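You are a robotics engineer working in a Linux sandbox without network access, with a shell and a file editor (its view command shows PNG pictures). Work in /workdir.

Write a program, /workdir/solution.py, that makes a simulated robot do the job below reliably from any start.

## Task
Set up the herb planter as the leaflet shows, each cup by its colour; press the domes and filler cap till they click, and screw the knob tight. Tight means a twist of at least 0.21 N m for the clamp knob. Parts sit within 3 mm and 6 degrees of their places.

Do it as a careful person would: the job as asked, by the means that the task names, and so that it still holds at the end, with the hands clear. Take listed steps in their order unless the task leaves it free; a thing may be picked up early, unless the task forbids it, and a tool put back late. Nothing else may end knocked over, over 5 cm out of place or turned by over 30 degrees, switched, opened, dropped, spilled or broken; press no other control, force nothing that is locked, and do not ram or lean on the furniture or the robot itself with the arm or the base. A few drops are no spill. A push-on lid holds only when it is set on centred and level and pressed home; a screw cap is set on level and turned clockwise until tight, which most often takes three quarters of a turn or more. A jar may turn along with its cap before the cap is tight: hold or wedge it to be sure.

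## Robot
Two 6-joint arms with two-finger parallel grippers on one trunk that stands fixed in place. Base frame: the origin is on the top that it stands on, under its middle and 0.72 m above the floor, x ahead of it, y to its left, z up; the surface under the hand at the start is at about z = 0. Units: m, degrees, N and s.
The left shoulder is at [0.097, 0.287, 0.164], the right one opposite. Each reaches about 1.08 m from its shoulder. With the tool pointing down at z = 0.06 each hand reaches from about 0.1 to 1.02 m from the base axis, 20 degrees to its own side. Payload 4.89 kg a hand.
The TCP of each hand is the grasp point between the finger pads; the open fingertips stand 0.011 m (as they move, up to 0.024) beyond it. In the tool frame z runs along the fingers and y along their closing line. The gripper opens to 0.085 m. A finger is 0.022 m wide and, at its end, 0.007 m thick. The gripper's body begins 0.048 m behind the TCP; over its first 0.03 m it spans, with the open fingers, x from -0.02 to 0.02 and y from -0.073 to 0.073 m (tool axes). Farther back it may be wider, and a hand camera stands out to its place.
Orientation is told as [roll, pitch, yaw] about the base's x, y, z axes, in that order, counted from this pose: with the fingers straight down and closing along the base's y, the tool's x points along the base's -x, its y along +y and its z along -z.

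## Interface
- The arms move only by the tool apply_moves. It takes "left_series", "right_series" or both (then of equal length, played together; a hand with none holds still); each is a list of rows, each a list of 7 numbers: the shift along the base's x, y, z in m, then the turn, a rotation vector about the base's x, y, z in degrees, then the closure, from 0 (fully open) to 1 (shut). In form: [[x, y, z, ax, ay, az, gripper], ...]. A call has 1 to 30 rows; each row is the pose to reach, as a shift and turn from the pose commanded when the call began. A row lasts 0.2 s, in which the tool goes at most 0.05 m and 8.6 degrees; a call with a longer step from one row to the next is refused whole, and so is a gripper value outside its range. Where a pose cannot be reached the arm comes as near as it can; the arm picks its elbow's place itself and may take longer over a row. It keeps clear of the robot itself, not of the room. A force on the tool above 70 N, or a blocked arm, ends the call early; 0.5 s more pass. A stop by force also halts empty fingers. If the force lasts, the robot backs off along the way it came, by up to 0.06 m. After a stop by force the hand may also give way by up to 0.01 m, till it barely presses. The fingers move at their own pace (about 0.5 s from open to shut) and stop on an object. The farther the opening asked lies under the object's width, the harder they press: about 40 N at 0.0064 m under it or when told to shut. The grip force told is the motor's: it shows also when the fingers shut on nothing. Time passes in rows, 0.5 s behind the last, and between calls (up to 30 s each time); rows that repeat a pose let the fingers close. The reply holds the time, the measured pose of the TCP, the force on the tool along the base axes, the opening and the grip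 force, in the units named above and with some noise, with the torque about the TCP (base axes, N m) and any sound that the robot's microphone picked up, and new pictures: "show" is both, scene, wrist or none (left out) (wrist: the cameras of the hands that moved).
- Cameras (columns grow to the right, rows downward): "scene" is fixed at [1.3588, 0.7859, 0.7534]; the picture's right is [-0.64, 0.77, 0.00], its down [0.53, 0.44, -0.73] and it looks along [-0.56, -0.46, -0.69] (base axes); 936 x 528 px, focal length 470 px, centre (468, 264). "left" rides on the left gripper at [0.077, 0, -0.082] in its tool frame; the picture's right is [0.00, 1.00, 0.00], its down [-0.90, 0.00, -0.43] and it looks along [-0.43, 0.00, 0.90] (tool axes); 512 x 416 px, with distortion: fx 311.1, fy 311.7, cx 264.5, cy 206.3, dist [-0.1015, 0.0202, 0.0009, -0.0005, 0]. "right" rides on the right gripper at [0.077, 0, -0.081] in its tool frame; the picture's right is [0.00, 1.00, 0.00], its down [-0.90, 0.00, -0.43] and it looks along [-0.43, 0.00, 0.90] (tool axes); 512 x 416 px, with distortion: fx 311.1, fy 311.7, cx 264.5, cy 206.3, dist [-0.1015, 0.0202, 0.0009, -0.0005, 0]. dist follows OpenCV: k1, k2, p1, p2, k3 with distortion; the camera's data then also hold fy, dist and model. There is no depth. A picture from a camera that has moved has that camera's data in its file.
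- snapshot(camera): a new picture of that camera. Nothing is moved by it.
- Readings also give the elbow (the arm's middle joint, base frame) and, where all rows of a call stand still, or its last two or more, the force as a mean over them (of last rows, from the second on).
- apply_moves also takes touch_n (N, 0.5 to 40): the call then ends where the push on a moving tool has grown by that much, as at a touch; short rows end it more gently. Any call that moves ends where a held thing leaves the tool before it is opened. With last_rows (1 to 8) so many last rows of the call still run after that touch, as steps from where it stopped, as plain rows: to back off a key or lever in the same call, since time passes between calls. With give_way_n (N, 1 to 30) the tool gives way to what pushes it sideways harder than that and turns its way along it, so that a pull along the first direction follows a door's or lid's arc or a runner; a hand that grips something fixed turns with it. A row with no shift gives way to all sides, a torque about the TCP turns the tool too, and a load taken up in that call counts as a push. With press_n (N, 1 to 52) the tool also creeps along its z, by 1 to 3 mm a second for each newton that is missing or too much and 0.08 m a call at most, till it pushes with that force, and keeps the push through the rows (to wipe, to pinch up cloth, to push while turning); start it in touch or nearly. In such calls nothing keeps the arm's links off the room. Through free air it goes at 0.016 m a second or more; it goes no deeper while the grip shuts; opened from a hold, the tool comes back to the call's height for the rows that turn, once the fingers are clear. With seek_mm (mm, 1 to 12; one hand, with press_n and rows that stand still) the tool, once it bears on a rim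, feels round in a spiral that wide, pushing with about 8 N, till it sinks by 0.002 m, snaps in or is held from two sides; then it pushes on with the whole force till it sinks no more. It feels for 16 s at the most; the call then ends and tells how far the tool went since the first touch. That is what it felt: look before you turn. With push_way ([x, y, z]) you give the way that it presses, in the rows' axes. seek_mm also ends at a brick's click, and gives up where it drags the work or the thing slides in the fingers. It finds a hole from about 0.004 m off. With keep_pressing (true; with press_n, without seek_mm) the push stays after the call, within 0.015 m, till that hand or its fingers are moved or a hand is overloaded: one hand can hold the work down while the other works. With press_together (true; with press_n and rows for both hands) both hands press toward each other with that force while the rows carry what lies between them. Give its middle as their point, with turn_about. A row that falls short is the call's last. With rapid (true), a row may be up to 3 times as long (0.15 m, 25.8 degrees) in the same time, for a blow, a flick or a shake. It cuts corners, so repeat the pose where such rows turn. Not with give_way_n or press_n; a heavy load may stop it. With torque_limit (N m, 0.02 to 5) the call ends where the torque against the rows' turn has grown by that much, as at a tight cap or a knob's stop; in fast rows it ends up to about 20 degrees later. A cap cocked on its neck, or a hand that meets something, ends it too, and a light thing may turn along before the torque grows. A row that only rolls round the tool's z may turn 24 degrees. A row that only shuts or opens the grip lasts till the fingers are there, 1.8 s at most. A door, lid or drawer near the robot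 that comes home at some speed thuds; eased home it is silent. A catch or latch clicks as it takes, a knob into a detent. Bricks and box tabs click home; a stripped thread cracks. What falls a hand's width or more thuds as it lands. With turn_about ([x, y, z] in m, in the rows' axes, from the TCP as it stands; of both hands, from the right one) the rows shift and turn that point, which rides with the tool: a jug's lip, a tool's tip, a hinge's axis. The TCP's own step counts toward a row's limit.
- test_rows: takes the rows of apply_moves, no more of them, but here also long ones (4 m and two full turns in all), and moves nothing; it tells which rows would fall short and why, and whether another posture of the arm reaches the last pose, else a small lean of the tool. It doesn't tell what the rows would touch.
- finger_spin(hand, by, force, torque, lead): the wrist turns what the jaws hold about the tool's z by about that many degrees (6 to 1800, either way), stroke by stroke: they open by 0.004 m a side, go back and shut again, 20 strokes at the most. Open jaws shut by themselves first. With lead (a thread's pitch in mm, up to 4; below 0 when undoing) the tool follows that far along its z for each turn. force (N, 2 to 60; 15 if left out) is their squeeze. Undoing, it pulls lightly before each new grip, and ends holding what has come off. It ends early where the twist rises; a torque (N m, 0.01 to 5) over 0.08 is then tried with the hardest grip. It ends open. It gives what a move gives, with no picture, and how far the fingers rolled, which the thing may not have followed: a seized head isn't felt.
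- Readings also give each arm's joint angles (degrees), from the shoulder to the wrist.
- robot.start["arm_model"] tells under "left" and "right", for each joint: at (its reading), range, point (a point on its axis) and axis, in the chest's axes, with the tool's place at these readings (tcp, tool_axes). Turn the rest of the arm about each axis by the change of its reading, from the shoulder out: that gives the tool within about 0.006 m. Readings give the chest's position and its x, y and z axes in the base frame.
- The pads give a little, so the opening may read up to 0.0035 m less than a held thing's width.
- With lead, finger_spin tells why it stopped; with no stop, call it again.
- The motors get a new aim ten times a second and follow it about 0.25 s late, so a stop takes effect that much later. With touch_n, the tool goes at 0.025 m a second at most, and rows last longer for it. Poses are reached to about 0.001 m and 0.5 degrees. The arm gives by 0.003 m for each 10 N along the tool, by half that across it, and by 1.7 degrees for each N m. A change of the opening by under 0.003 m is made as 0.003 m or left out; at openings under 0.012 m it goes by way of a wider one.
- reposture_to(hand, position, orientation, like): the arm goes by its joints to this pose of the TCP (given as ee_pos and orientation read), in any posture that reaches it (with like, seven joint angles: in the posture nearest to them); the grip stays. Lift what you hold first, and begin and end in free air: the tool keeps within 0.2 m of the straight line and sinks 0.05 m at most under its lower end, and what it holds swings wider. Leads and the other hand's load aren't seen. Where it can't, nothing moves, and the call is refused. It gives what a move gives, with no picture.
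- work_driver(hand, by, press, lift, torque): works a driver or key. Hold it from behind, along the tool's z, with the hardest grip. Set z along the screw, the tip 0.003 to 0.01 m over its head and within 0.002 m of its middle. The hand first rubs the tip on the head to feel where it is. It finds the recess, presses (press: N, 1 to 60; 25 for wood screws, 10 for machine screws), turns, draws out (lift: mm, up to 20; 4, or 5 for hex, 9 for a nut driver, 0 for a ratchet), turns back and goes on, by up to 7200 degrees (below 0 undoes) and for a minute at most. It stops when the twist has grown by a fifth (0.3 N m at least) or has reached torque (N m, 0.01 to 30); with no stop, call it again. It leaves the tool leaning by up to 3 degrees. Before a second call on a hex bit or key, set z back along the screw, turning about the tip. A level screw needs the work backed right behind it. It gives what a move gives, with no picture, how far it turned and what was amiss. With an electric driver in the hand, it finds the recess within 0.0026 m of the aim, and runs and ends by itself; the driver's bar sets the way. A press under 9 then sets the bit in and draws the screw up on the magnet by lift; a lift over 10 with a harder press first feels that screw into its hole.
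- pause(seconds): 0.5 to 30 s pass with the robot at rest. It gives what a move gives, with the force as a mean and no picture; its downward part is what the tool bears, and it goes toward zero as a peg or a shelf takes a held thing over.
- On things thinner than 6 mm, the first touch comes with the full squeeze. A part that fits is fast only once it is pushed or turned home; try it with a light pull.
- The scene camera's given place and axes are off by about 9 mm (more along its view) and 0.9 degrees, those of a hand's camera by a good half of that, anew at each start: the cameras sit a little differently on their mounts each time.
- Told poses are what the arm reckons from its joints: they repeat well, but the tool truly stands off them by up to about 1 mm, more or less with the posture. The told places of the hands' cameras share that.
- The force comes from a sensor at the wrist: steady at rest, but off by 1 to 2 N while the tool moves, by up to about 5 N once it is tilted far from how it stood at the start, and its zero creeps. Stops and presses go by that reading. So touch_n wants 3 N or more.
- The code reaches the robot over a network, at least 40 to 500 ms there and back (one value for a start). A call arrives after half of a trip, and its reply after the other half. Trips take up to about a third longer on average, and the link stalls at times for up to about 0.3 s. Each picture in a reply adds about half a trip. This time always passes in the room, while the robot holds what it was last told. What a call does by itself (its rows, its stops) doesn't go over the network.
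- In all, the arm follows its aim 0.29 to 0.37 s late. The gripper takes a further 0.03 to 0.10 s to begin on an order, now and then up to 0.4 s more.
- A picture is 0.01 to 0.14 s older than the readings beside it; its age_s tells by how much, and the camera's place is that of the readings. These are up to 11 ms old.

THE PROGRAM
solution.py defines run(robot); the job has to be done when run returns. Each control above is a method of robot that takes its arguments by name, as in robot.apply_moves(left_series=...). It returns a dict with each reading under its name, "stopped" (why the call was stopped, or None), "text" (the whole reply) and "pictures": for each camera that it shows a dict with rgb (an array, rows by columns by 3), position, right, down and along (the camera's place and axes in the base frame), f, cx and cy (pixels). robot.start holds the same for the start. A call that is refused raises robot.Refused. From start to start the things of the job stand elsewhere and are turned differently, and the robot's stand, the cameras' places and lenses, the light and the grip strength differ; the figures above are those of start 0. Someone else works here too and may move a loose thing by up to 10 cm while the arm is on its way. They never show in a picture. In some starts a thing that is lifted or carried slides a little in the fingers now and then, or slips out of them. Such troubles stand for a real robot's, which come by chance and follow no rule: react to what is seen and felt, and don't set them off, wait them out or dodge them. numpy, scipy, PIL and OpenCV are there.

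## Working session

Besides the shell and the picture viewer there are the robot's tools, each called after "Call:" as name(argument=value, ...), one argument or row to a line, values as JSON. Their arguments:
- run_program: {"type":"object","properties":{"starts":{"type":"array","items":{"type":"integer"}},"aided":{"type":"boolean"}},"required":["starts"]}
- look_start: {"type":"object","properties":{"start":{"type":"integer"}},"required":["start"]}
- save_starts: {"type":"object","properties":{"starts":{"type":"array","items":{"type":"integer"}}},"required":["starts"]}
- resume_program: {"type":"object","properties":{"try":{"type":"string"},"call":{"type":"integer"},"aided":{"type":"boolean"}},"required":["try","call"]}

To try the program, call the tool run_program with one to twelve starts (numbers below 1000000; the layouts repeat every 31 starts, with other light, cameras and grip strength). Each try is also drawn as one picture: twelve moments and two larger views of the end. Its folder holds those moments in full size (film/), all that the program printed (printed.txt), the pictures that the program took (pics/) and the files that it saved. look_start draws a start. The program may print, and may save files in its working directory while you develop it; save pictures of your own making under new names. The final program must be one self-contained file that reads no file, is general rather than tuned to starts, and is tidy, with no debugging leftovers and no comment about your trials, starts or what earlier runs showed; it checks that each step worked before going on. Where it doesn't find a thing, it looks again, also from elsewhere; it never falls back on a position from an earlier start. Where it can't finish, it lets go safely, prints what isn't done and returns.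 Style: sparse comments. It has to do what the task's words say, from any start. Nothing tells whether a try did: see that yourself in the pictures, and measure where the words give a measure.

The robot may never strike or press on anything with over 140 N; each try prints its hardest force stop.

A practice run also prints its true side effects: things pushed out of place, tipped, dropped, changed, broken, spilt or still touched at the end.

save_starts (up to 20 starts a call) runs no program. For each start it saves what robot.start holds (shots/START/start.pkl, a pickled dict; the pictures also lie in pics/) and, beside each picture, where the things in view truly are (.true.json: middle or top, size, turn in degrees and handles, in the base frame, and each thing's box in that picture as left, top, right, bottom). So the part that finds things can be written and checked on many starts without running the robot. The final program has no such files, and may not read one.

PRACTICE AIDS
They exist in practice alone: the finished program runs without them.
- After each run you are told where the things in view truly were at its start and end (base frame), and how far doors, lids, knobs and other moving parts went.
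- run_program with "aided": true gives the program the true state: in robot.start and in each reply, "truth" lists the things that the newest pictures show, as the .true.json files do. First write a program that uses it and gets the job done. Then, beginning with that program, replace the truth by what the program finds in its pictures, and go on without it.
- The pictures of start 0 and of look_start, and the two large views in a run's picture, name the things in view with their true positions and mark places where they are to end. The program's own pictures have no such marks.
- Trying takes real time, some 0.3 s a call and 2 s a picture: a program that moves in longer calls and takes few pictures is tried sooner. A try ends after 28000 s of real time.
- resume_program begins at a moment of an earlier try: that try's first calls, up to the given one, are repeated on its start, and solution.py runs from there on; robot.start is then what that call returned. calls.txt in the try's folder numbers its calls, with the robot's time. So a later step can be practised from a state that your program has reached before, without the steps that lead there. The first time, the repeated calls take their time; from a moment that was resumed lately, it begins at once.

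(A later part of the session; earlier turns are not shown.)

Call:
run_program(
  starts=[12,13,14,15,16,17,18,19,20,21,22,23],
)

```text
start 12: the program ran to its end; ended at 46 s after 16 calls; force stops 0; side effects: none; picture: runs/009_start12/film.png
truly, at the start (base frame, m): planter tank middle [0.524, 0.337, 0.04], turned -121.0 degrees; water pump middle [0.682, 0.447, 0.037], turned 56.0 degrees; planter deck middle [0.259, 0.14, 0.022], turned -57.0 degrees; purple pod cup middle [0.817, 0.524, 0.036], turned 45.0 degrees; seed pellet middle [0.988, 0.581, 0.031], turned -136.0 degrees; yellow pod cup middle [0.742, 0.313, 0.028], turned -53.0 degrees; seed pellet middle [0.824, 0.423, 0.039], turned 45.0 degrees; orange pod cup middle [0.863, 0.57, 0.036], turned 45.0 degrees; seed pellet middle [0.871, 0.47, 0.039], turned 45.0 degrees; blue pod cup middle [0.77, 0.477, 0.036], turned 45.0 degrees; seed pellet middle [0.944, 0.669, 0.031], turned -38.0 degrees; level stick middle [0.62, 0.545, 0.007], turned 103.0 degrees; lamp post middle [0.477, 0.082, 0.108], turned 44.0 degrees; grow lamp middle [0.39, -0.059, 0.017], turned -126.0 degrees; clear dome middle [0.689, 0.147, 0.018], turned -162.0 degrees; clear dome middle [0.813, 0.237, 0.018], turned 96.0 degrees
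truly, at the end (base frame, m): planter tank middle [0.524, 0.337, 0.04], turned -121.0 degrees; water pump middle [0.682, 0.447, 0.037], turned 56.0 degrees; planter deck middle [0.259, 0.14, 0.022], turned -57.0 degrees; purple pod cup middle [0.817, 0.524, 0.036], turned 45.0 degrees; seed pellet middle [0.988, 0.581, 0.031], turned -136.0 degrees; yellow pod cup middle [0.742, 0.313, 0.028], turned -53.0 degrees; seed pellet middle [0.824, 0.423, 0.039], turned 45.0 degrees; orange pod cup middle [0.863, 0.57, 0.036], turned 45.0 degrees; seed pellet middle [0.871, 0.47, 0.039], turned 45.0 degrees; blue pod cup middle [0.77, 0.477, 0.036], turned 45.0 degrees; seed pellet middle [0.944, 0.669, 0.031], turned -38.0 degrees; level stick middle [0.62, 0.545, 0.007], turned 103.0 degrees; lamp post middle [0.477, 0.082, 0.108], turned 44.0 degrees; grow lamp middle [0.39, -0.059, 0.017], turned -126.0 degrees; clear dome middle [0.689, 0.147, 0.018], turned -162.0 degrees; clear dome middle [0.813, 0.237, 0.018], turned 96.0 degrees

start 13: the program ran to its end; ended at 48 s after 16 calls; force stops 0; side effects: none; picture: runs/009_start13/film.png
truly, at the start (base frame, m): planter tank middle [0.566, 0.345, 0.04], turned 37.0 degrees; water pump middle [0.598, 0.126, 0.029], turned -36.0 degrees; planter deck middle [0.339, 0.039, 0.023], turned 55.0 degrees; purple pod cup middle [0.888, 0.524, 0.036], turned 45.0 degrees; seed pellet middle [0.689, 0.183, 0.031], turned -68.0 degrees; yellow pod cup middle [0.667, 0.678, 0.028], turned 23.0 degrees; seed pellet middle [0.895, 0.423, 0.039], turned 45.0 degrees; orange pod cup middle [0.929, 0.607, 0.036], turned 41.0 degrees; seed pellet middle [0.941, 0.47, 0.039], turned 45.0 degrees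; blue pod cup middle [0.841, 0.477, 0.036], turned 45.0 degrees; seed pellet middle [1.105, 0.472, 0.031], turned 116.0 degrees; level stick middle [0.723, 0.314, 0.007], turned 134.0 degrees; lamp post middle [0.497, 0.076, 0.108], turned 54.0 degrees; grow lamp middle [0.471, -0.038, 0.017], turned 54.0 degrees; clear dome middle [0.997, 0.656, 0.018], turned 30.0 degrees; clear dome middle [0.779, 0.261, 0.018], turned 29.0 degrees
truly, at the end (base frame, m): planter tank middle [0.566, 0.345, 0.04], turned 37.0 degrees; water pump middle [0.598, 0.126, 0.029], turned -36.0 degrees; planter deck middle [0.339, 0.039, 0.023], turned 55.0 degrees; purple pod cup middle [0.888, 0.524, 0.036], turned 45.0 degrees; seed pellet middle [0.689, 0.183, 0.031], turned -68.0 degrees; yellow pod cup middle [0.667, 0.678, 0.028], turned 23.0 degrees; seed pellet middle [0.895, 0.423, 0.039], turned 45.0 degrees; orange pod cup middle [0.929, 0.607, 0.036], turned 41.0 degrees; seed pellet middle [0.941, 0.47, 0.039], turned 45.0 degrees; blue pod cup middle [0.841, 0.477, 0.036], turned 45.0 degrees; seed pellet middle [1.105, 0.472, 0.031], turned 116.0 degrees; level stick middle [0.723, 0.314, 0.007], turned 134.0 degrees; lamp post middle [0.497, 0.076, 0.108], turned 54.0 degrees; grow lamp middle [0.471, -0.038, 0.017], turned 54.0 degrees; clear dome middle [0.997, 0.656, 0.018], turned 30.0 degrees; clear dome middle [0.779, 0.261, 0.018], turned 29.0 degrees

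start 14: the program ran to its end; ended at 50 s after 16 calls; force stops 0; side effects: none; picture: runs/009_start14/film.png
truly, at the start (base frame, m): planter tank middle [0.492, 0.42, 0.04], turned 45.0 degrees; water pump middle [0.514, 0.233, 0.029], turned 34.0 degrees; planter deck middle [0.242, 0.155, 0.023], turned -167.0 degrees; purple pod cup middle [0.817, 0.595, 0.036], turned 45.0 degrees; seed pellet middle [0.721, 0.366, 0.031], turned 32.0 degrees; yellow pod cup middle [0.673, 0.438, 0.018], turned -54.0 degrees; seed pellet middle [0.824, 0.494, 0.039], turned 45.0 degrees; orange pod cup middle [0.639, 0.778, 0.028], turned 148.0 degrees; seed pellet middle [0.871, 0.541, 0.039], turned 45.0 degrees; blue pod cup middle [0.77, 0.548, 0.036], turned 45.0 degrees; seed pellet middle [0.992, 0.507, 0.039], turned -23.0 degrees; level stick middle [0.679, 0.337, 0.007], turned 140.0 degrees; lamp post middle [0.453, 0.149, 0.108], turned 47.0 degrees; grow lamp middle [0.412, 0.039, 0.017], turned 47.0 degrees; clear dome middle [0.668, 0.713, 0.018], turned 145.0 degrees; clear dome middle [1.004, 0.603, 0.018], turned 9.0 degrees
truly, at the end (base frame, m): planter tank middle [0.492, 0.42, 0.04], turned 45.0 degrees; water pump middle [0.514, 0.233, 0.029], turned 34.0 degrees; planter deck middle [0.242, 0.155, 0.023], turned -167.0 degrees; purple pod cup middle [0.817, 0.595, 0.036], turned 45.0 degrees; seed pellet middle [0.721, 0.366, 0.031], turned 32.0 degrees; yellow pod cup middle [0.673, 0.438, 0.018], turned -54.0 degrees; seed pellet middle [0.824, 0.494, 0.039], turned 45.0 degrees; orange pod cup middle [0.639, 0.778, 0.028], turned 148.0 degrees; seed pellet middle [0.871, 0.541, 0.039], turned 45.0 degrees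; blue pod cup middle [0.77, 0.548, 0.036], turned 45.0 degrees; seed pellet middle [0.992, 0.507, 0.039], turned -23.0 degrees; level stick middle [0.679, 0.337, 0.007], turned 140.0 degrees; lamp post middle [0.453, 0.149, 0.108], turned 47.0 degrees; grow lamp middle [0.412, 0.039, 0.017], turned 47.0 degrees; clear dome middle [0.668, 0.713, 0.018], turned 145.0 degrees; clear dome middle [1.004, 0.603, 0.018], turned 9.0 degrees

start 15: the program ran to its end; ended at 44 s after 16 calls; force stops 0; side effects: none; picture: runs/009_start15/film.png
truly, at the start (base frame, m): planter tank middle [0.492, 0.33, 0.04], turned 45.0 degrees; water pump middle [0.583, 0.545, 0.029], turned 96.0 degrees; planter deck middle [0.272, 0.088, 0.023], turned -125.0 degrees; purple pod cup middle [0.817, 0.524, 0.036], turned 45.0 degrees; seed pellet middle [0.946, 0.614, 0.031], turned -158.0 degrees; yellow pod cup middle [0.723, 0.43, 0.036], turned 45.0 degrees; seed pellet middle [0.824, 0.423, 0.039], turned 45.0 degrees; orange pod cup middle [0.804, 0.714, 0.028], turned 124.0 degrees; seed pellet middle [0.871, 0.47, 0.039], turned 45.0 degrees; blue pod cup middle [0.77, 0.477, 0.036], turned 45.0 degrees; seed pellet middle [0.644, 0.282, 0.031], turned -158.0 degrees; level stick middle [0.83, 0.625, 0.015], turned 128.0 degrees; lamp post middle [0.423, 0.08, 0.108], turned 53.0 degrees; grow lamp middle [0.394, -0.033, 0.017], turned 53.0 degrees; clear dome middle [0.577, 0.201, 0.018], turned -143.0 degrees; clear dome middle [0.691, 0.174, 0.018], turned 79.0 degrees
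truly, at the end (base frame, m): planter tank middle [0.492, 0.33, 0.04], turned 45.0 degrees; water pump middle [0.583, 0.545, 0.029], turned 96.0 degrees; planter deck middle [0.272, 0.088, 0.023], turned -125.0 degrees; purple pod cup middle [0.817, 0.524, 0.036], turned 45.0 degrees; seed pellet middle [0.946, 0.614, 0.031], turned -158.0 degrees; yellow pod cup middle [0.723, 0.43, 0.036], turned 45.0 degrees; seed pellet middle [0.824, 0.423, 0.039], turned 45.0 degrees; orange pod cup middle [0.804, 0.714, 0.028], turned 124.0 degrees; seed pellet middle [0.871, 0.47, 0.039], turned 45.0 degrees; blue pod cup middle [0.77, 0.477, 0.036], turned 45.0 degrees; seed pellet middle [0.644, 0.282, 0.031], turned -158.0 degrees; level stick middle [0.83, 0.625, 0.015], turned 128.0 degrees; lamp post middle [0.423, 0.08, 0.108], turned 53.0 degrees; grow lamp middle [0.394, -0.033, 0.017], turned 53.0 degrees; clear dome middle [0.577, 0.201, 0.018], turned -143.0 degrees; clear dome middle [0.691, 0.174, 0.018], turned 79.0 degrees

start 16: the program ran to its end; ended at 50 s after 16 calls; force stops 0; side effects: none; picture: runs/009_start16/film.png
truly, at the start (base frame, m): planter tank middle [0.576, 0.416, 0.04], turned 46.0 degrees; water pump middle [0.749, 0.644, 0.033], turned 114.0 degrees; planter deck middle [0.381, 0.189, 0.023], turned 34.0 degrees; purple pod cup middle [0.888, 0.594, 0.036], turned 45.0 degrees; seed pellet middle [0.853, 0.287, 0.031], turned -44.0 degrees; yellow pod cup middle [0.697, 0.739, 0.028], turned -162.0 degrees; seed pellet middle [0.895, 0.494, 0.039], turned 45.0 degrees; orange pod cup middle [0.778, 0.846, 0.028], turned 13.0 degrees; seed pellet middle [0.941, 0.541, 0.039], turned 45.0 degrees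; blue pod cup middle [0.841, 0.548, 0.036], turned 45.0 degrees; seed pellet middle [0.72, 0.53, 0.039], turned 170.0 degrees; level stick middle [0.667, 0.563, 0.007], turned -122.0 degrees; lamp post middle [0.512, 0.15, 0.108], turned 34.0 degrees; grow lamp middle [0.448, 0.052, 0.017], turned 34.0 degrees; clear dome middle [0.786, 0.465, 0.026], turned 78.0 degrees; clear dome middle [0.67, 0.293, 0.018], turned 131.0 degrees
truly, at the end (base frame, m): planter tank middle [0.576, 0.416, 0.04], turned 46.0 degrees; water pump middle [0.749, 0.644, 0.033], turned 114.0 degrees; planter deck middle [0.381, 0.189, 0.023], turned 34.0 degrees; purple pod cup middle [0.888, 0.594, 0.036], turned 45.0 degrees; seed pellet middle [0.853, 0.287, 0.031], turned -44.0 degrees; yellow pod cup middle [0.697, 0.739, 0.028], turned -162.0 degrees; seed pellet middle [0.895, 0.494, 0.039], turned 45.0 degrees; orange pod cup middle [0.778, 0.846, 0.028], turned 13.0 degrees; seed pellet middle [0.941, 0.541, 0.039], turned 45.0 degrees; blue pod cup middle [0.841, 0.548, 0.036], turned 45.0 degrees; seed pellet middle [0.72, 0.53, 0.039], turned 170.0 degrees; level stick middle [0.667, 0.563, 0.007], turned -122.0 degrees; lamp post middle [0.512, 0.15, 0.108], turned 34.0 degrees; grow lamp middle [0.448, 0.052, 0.017], turned 34.0 degrees; clear dome middle [0.786, 0.465, 0.026], turned 78.0 degrees; clear dome middle [0.67, 0.293, 0.018], turned 131.0 degrees

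start 17: the program ran to its end; ended at 50 s after 16 calls; force stops 0; side effects: none; picture: runs/009_start17/film.png
truly, at the start (base frame, m): planter tank middle [0.545, 0.304, 0.04], turned 45.0 degrees; water pump middle [0.677, 0.211, 0.029], turned -105.0 degrees; planter deck middle [0.259, 0.077, 0.023], turned 164.0 degrees; purple pod cup middle [0.852, 0.488, 0.036], turned 45.0 degrees; seed pellet middle [1.029, 0.561, 0.031], turned 129.0 degrees; yellow pod cup middle [0.685, 0.392, 0.029], turned -80.0 degrees; seed pellet middle [0.859, 0.388, 0.039], turned 45.0 degrees; orange pod cup middle [0.958, 0.572, 0.019], turned -16.0 degrees; seed pellet middle [0.906, 0.435, 0.039], turned 45.0 degrees; blue pod cup middle [0.805, 0.442, 0.036], turned 45.0 degrees; seed pellet middle [0.732, 0.715, 0.031], turned 75.0 degrees; level stick middle [0.734, 0.45, 0.015], turned 148.0 degrees; lamp post middle [0.473, 0.057, 0.108], turned 50.0 degrees; grow lamp middle [0.438, -0.055, 0.017], turned 50.0 degrees; clear dome middle [0.664, 0.117, 0.018], turned 73.0 degrees; clear dome middle [0.938, 0.358, 0.026], turned 42.0 degrees
truly, at the end (base frame, m): planter tank middle [0.545, 0.304, 0.04], turned 45.0 degrees; water pump middle [0.677, 0.211, 0.029], turned -105.0 degrees; planter deck middle [0.259, 0.077, 0.023], turned 164.0 degrees; purple pod cup middle [0.852, 0.488, 0.036], turned 45.0 degrees; seed pellet middle [1.029, 0.561, 0.031], turned 129.0 degrees; yellow pod cup middle [0.685, 0.392, 0.029], turned -80.0 degrees; seed pellet middle [0.859, 0.388, 0.039], turned 45.0 degrees; orange pod cup middle [0.958, 0.572, 0.019], turned -16.0 degrees; seed pellet middle [0.906, 0.435, 0.039], turned 45.0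 degrees; blue pod cup middle [0.805, 0.442, 0.036], turned 45.0 degrees; seed pellet middle [0.732, 0.715, 0.031], turned 75.0 degrees; level stick middle [0.734, 0.45, 0.015], turned 148.0 degrees; lamp post middle [0.473, 0.057, 0.108], turned 50.0 degrees; grow lamp middle [0.438, -0.055, 0.017], turned 50.0 degrees; clear dome middle [0.664, 0.117, 0.018], turned 73.0 degrees; clear dome middle [0.938, 0.358, 0.026], turned 42.0 degrees

start 18: the program ran to its end; ended at 53 s after 16 calls; force stops 0; side effects: none; picture: runs/009_start18/film.png
truly, at the start (base frame, m): planter tank middle [0.562, 0.352, 0.04], turned 47.0 degrees; water pump middle [1.041, 0.667, 0.029], turned -143.0 degrees; planter deck middle [0.399, 0.101, 0.023], turned -120.0 degrees; purple pod cup middle [0.888, 0.524, 0.036], turned 45.0 degrees; seed pellet middle [0.834, 0.282, 0.031], turned 134.0 degrees; yellow pod cup middle [0.723, 0.471, 0.036], turned -160.0 degrees; seed pellet middle [0.895, 0.423, 0.039], turned 45.0 degrees; orange pod cup middle [0.819, 0.665, 0.018], turned -135.0 degrees; seed pellet middle [0.941, 0.47, 0.039], turned 45.0 degrees; blue pod cup middle [0.841, 0.477, 0.036], turned 45.0 degrees; seed pellet middle [0.886, 0.783, 0.031], turned 147.0 degrees; level stick middle [0.745, 0.273, 0.007], turned -35.0 degrees; lamp post middle [0.552, 0.075, 0.108], turned 45.0 degrees; grow lamp middle [0.508, -0.034, 0.017], turned 45.0 degrees; clear dome middle [0.694, 0.112, 0.018], turned -28.0 degrees; clear dome middle [0.767, 0.356, 0.018], turned -173.0 degrees
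truly, at the end (base frame, m): planter tank middle [0.562, 0.352, 0.04], turned 47.0 degrees; water pump middle [1.041, 0.667, 0.029], turned -143.0 degrees; planter deck middle [0.399, 0.101, 0.023], turned -120.0 degrees; purple pod cup middle [0.888, 0.524, 0.036], turned 45.0 degrees; seed pellet middle [0.834, 0.282, 0.031], turned 134.0 degrees; yellow pod cup middle [0.723, 0.471, 0.036], turned -160.0 degrees; seed pellet middle [0.895, 0.423, 0.039], turned 45.0 degrees; orange pod cup middle [0.819, 0.665, 0.018], turned -135.0 degrees; seed pellet middle [0.941, 0.47, 0.039], turned 45.0 degrees; blue pod cup middle [0.841, 0.477, 0.036], turned 45.0 degrees; seed pellet middle [0.886, 0.783, 0.031], turned 147.0 degrees; level stick middle [0.745, 0.273, 0.007], turned -35.0 degrees; lamp post middle [0.552, 0.075, 0.108], turned 45.0 degrees; grow lamp middle [0.508, -0.034, 0.017], turned 45.0 degrees; clear dome middle [0.694, 0.112, 0.018], turned -28.0 degrees; clear dome middle [0.767, 0.356, 0.018], turned -173.0 degrees

start 19: the program ran to its end; ended at 46 s after 16 calls; force stops 0; side effects: none; picture: runs/009_start19/film.png
truly, at the start (base frame, m): planter tank middle [0.574, 0.356, 0.04], turned 48.0 degrees; water pump middle [0.927, 0.267, 0.033], turned -83.0 degrees; planter deck middle [0.305, 0.131, 0.023], turned -51.0 degrees; purple pod cup middle [0.888, 0.524, 0.036], turned 45.0 degrees; seed pellet middle [0.66, 0.212, 0.031], turned 121.0 degrees; yellow pod cup middle [0.695, 0.551, 0.018], turned 54.0 degrees; seed pellet middle [0.895, 0.423, 0.039], turned 45.0 degrees; orange pod cup middle [0.719, 0.767, 0.028], turned 70.0 degrees; seed pellet middle [0.941, 0.47, 0.039], turned 45.0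 degrees; blue pod cup middle [0.833, 0.451, 0.036], turned -135.0 degrees; seed pellet middle [1.067, 0.398, 0.031], turned 140.0 degrees; level stick middle [0.742, 0.395, 0.007], turned 53.0 degrees; lamp post middle [0.527, 0.07, 0.108], turned 36.0 degrees; grow lamp middle [0.674, 0.08, 0.013], turned 45.0 degrees; clear dome middle [0.707, 0.254, 0.018], turned 8.0 degrees; clear dome middle [1.124, 0.568, 0.018], turned -139.0 degrees
truly, at the end (base frame, m): planter tank middle [0.574, 0.356, 0.04], turned 48.0 degrees; water pump middle [0.927, 0.267, 0.033], turned -83.0 degrees; planter deck middle [0.305, 0.131, 0.023], turned -51.0 degrees; purple pod cup middle [0.888, 0.524, 0.036], turned 45.0 degrees; seed pellet middle [0.66, 0.212, 0.031], turned 121.0 degrees; yellow pod cup middle [0.695, 0.551, 0.018], turned 54.0 degrees; seed pellet middle [0.895, 0.423, 0.039], turned 45.0 degrees; orange pod cup middle [0.719, 0.767, 0.028], turned 70.0 degrees; seed pellet middle [0.941, 0.47, 0.039], turned 45.0 degrees; blue pod cup middle [0.833, 0.451, 0.036], turned -135.0 degrees; seed pellet middle [1.067, 0.398, 0.031], turned 140.0 degrees; level stick middle [0.742, 0.395, 0.007], turned 53.0 degrees; lamp post middle [0.527, 0.07, 0.108], turned 36.0 degrees; grow lamp middle [0.674, 0.08, 0.013], turned 45.0 degrees; clear dome middle [0.707, 0.254, 0.018], turned 8.0 degrees; clear dome middle [1.124, 0.568, 0.018], turned -139.0 degrees

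start 20: the program ran to its end; ended at 45 s after 16 calls; force stops 0; side effects: none; picture: runs/009_start20/film.png
truly, at the start (base frame, m): planter tank middle [0.587, 0.359, 0.04], turned 42.0 degrees; water pump middle [0.775, 0.59, 0.034], turned -68.0 degrees; planter deck middle [0.335, 0.096, 0.023], turned 56.0 degrees; purple pod cup middle [0.888, 0.524, 0.036], turned 45.0 degrees; seed pellet middle [0.669, 0.241, 0.031], turned -48.0 degrees; yellow pod cup middle [0.808, 0.318, 0.028], turned 45.0 degrees; seed pellet middle [0.895, 0.423, 0.039], turned 45.0 degrees; orange pod cup middle [0.97, 0.566, 0.036], turned 44.0 degrees; seed pellet middle [0.941, 0.47, 0.039], turned 45.0 degrees; blue pod cup middle [0.841, 0.477, 0.036], turned 45.0 degrees; seed pellet middle [1.109, 0.542, 0.031], turned -42.0 degrees; level stick middle [0.809, 0.626, 0.007], turned -27.0 degrees; lamp post middle [0.471, 0.11, 0.108], turned 56.0 degrees; grow lamp middle [0.449, -0.005, 0.017], turned 56.0 degrees; clear dome middle [0.809, 0.2, 0.018], turned 150.0 degrees; clear dome middle [0.671, 0.171, 0.018], turned -135.0 degrees
truly, at the end (base frame, m): planter tank middle [0.587, 0.359, 0.04], turned 42.0 degrees; water pump middle [0.775, 0.59, 0.034], turned -68.0 degrees; planter deck middle [0.335, 0.096, 0.023], turned 56.0 degrees; purple pod cup middle [0.888, 0.524, 0.036], turned 45.0 degrees; seed pellet middle [0.669, 0.241, 0.031], turned -48.0 degrees; yellow pod cup middle [0.808, 0.318, 0.028], turned 45.0 degrees; seed pellet middle [0.895, 0.423, 0.039], turned 45.0 degrees; orange pod cup middle [0.97, 0.566, 0.036], turned 44.0 degrees; seed pellet middle [0.941, 0.47, 0.039], turned 45.0 degrees; blue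 pod cup middle [0.841, 0.477, 0.036], turned 45.0 degrees; seed pellet middle [1.109, 0.542, 0.031], turned -42.0 degrees; level stick middle [0.809, 0.626, 0.007], turned -27.0 degrees; lamp post middle [0.471, 0.11, 0.108], turned 56.0 degrees; grow lamp middle [0.449, -0.005, 0.017], turned 56.0 degrees; clear dome middle [0.809, 0.2, 0.018], turned 150.0 degrees; clear dome middle [0.671, 0.171, 0.018], turned -135.0 degrees

start 21: the program ran to its end; ended at 46 s after 16 calls; force stops 0; side effects: none; picture: runs/009_start21/film.png
truly, at the start (base frame, m): planter tank middle [0.512, 0.413, 0.04], turned 43.0 degrees; water pump middle [0.727, 0.374, 0.029], turned 143.0 degrees; planter deck middle [0.313, 0.18, 0.023], turned 38.0 degrees; purple pod cup middle [0.817, 0.595, 0.036], turned 45.0 degrees; seed pellet middle [0.983, 0.713, 0.031], turned -1.0 degrees; yellow pod cup middle [0.711, 0.472, 0.036], turned -65.0 degrees; seed pellet middle [0.824, 0.494, 0.039], turned 45.0 degrees; orange pod cup middle [0.824, 0.722, 0.036], turned 44.0 degrees; seed pellet middle [0.871, 0.541, 0.039], turned 45.0 degrees; blue pod cup middle [0.751, 0.541, 0.036], turned 94.0 degrees; seed pellet middle [0.9, 0.503, 0.039], turned -66.0 degrees; level stick middle [0.855, 0.406, 0.015], turned 149.0 degrees; lamp post middle [0.447, 0.151, 0.108], turned 38.0 degrees; grow lamp middle [0.389, 0.049, 0.017], turned 38.0 degrees; clear dome middle [0.787, 0.329, 0.018], turned 2.0 degrees; clear dome middle [0.662, 0.242, 0.018], turned 50.0 degrees
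truly, at the end (base frame, m): planter tank middle [0.512, 0.413, 0.04], turned 43.0 degrees; water pump middle [0.727, 0.374, 0.029], turned 143.0 degrees; planter deck middle [0.313, 0.18, 0.023], turned 38.0 degrees; purple pod cup middle [0.817, 0.595, 0.036], turned 45.0 degrees; seed pellet middle [0.983, 0.713, 0.031], turned -1.0 degrees; yellow pod cup middle [0.711, 0.472, 0.036], turned -65.0 degrees; seed pellet middle [0.824, 0.494, 0.039], turned 45.0 degrees; orange pod cup middle [0.824, 0.722, 0.036], turned 44.0 degrees; seed pellet middle [0.871, 0.541, 0.039], turned 45.0 degrees; blue pod cup middle [0.751, 0.541, 0.036], turned 94.0 degrees; seed pellet middle [0.9, 0.503, 0.039], turned -66.0 degrees; level stick middle [0.855, 0.406, 0.015], turned 149.0 degrees; lamp post middle [0.447, 0.151, 0.108], turned 38.0 degrees; grow lamp middle [0.389, 0.049, 0.017], turned 38.0 degrees; clear dome middle [0.787, 0.329, 0.018], turned 2.0 degrees; clear dome middle [0.662, 0.242, 0.018], turned 50.0 degrees

start 22: the program ran to its end; ended at 51 s after 16 calls; force stops 0; side effects: none; picture: runs/009_start22/film.png
truly, at the start (base frame, m): planter tank middle [0.541, 0.384, 0.04], turned 54.0 degrees; water pump middle [0.679, 0.184, 0.029], turned 8.0 degrees; planter deck middle [0.333, 0.135, 0.023], turned 35.0 degrees; purple pod cup middle [0.852, 0.559, 0.036], turned 45.0 degrees; seed pellet middle [0.665, 0.312, 0.031], turned 152.0 degrees; yellow pod cup middle [0.619, 0.625, 0.028], turned 76.0 degrees; seed pellet middle [0.859, 0.459, 0.039], turned 45.0 degrees; orange pod cup middle [0.655, 0.722, 0.028], turned 113.0 degrees; seed pellet middle [0.906, 0.505, 0.039], turned 45.0 degrees; blue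 pod cup middle [0.806, 0.512, 0.036], turned 45.0 degrees; seed pellet middle [0.9, 0.755, 0.031], turned -17.0 degrees; level stick middle [0.718, 0.358, 0.007], turned 117.0 degrees; lamp post middle [0.485, 0.1, 0.108], turned 48.0 degrees; grow lamp middle [0.447, -0.011, 0.017], turned 48.0 degrees; clear dome middle [0.984, 0.433, 0.026], turned 77.0 degrees; clear dome middle [0.764, 0.23, 0.018], turned 86.0 degrees
truly, at the end (base frame, m): planter tank middle [0.541, 0.384, 0.04], turned 54.0 degrees; water pump middle [0.679, 0.184, 0.029], turned 8.0 degrees; planter deck middle [0.333, 0.135, 0.023], turned 35.0 degrees; purple pod cup middle [0.852, 0.559, 0.036], turned 45.0 degrees; seed pellet middle [0.665, 0.312, 0.031], turned 152.0 degrees; yellow pod cup middle [0.619, 0.625, 0.028], turned 76.0 degrees; seed pellet middle [0.859, 0.459, 0.039], turned 45.0 degrees; orange pod cup middle [0.655, 0.722, 0.028], turned 113.0 degrees; seed pellet middle [0.906, 0.505, 0.039], turned 45.0 degrees; blue pod cup middle [0.806, 0.512, 0.036], turned 45.0 degrees; seed pellet middle [0.9, 0.755, 0.031], turned -17.0 degrees; level stick middle [0.718, 0.358, 0.007], turned 117.0 degrees; lamp post middle [0.485, 0.1, 0.108], turned 48.0 degrees; grow lamp middle [0.447, -0.011, 0.017], turned 48.0 degrees; clear dome middle [0.984, 0.433, 0.026], turned 77.0 degrees; clear dome middle [0.764, 0.23, 0.018], turned 86.0 degrees

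start 23: the program ran to its end; ended at 50 s after 16 calls; force stops 0; side effects: none; picture: runs/009_start23/film.png
truly, at the start (base frame, m): planter tank middle [0.505, 0.415, 0.04], turned 37.0 degrees; water pump middle [0.677, 0.369, 0.029], turned 69.0 degrees; planter deck middle [0.215, 0.248, 0.022], turned 136.0 degrees; purple pod cup middle [0.817, 0.595, 0.036], turned 45.0 degrees; seed pellet middle [0.642, 0.192, 0.031], turned -129.0 degrees; yellow pod cup middle [0.723, 0.501, 0.036], turned 45.0 degrees; seed pellet middle [0.824, 0.494, 0.039], turned 45.0 degrees; orange pod cup middle [0.797, 0.863, 0.028], turned -179.0 degrees; seed pellet middle [0.871, 0.541, 0.039], turned 45.0 degrees; blue pod cup middle [0.77, 0.548, 0.036], turned 45.0 degrees; seed pellet middle [0.686, 0.265, 0.031], turned -71.0 degrees; level stick middle [0.599, 0.595, 0.007], turned 169.0 degrees; lamp post middle [0.436, 0.181, 0.108], turned 44.0 degrees; grow lamp middle [0.321, -0.006, 0.017], turned 55.0 degrees; clear dome middle [0.737, 0.328, 0.018], turned -106.0 degrees; clear dome middle [0.978, 0.69, 0.018], turned 154.0 degrees
truly, at the end (base frame, m): planter tank middle [0.505, 0.415, 0.04], turned 37.0 degrees; water pump middle [0.677, 0.369, 0.029], turned 69.0 degrees; planter deck middle [0.215, 0.248, 0.022], turned 136.0 degrees; purple pod cup middle [0.817, 0.595, 0.036], turned 45.0 degrees; seed pellet middle [0.642, 0.192, 0.031], turned -129.0 degrees; yellow pod cup middle [0.723, 0.501, 0.036], turned 45.0 degrees; seed pellet middle [0.824, 0.494, 0.039], turned 45.0 degrees; orange pod cup middle [0.797, 0.863, 0.028], turned -179.0 degrees; seed pellet middle [0.871, 0.541, 0.039], turned 45.0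 degrees; blue pod cup middle [0.77, 0.548, 0.036], turned 45.0 degrees; seed pellet middle [0.686, 0.265, 0.031], turned -71.0 degrees; level stick middle [0.599, 0.595, 0.007], turned 169.0 degrees; grow lamp middle [0.321, -0.006, 0.017], turned 55.0 degrees; clear dome middle [0.737, 0.328, 0.018], turned -106.0 degrees; clear dome middle [0.978, 0.69, 0.018], turned 154.0 degrees; clear dome middle [0.942, 0.439, 0.023], turned -30.0 degrees
```

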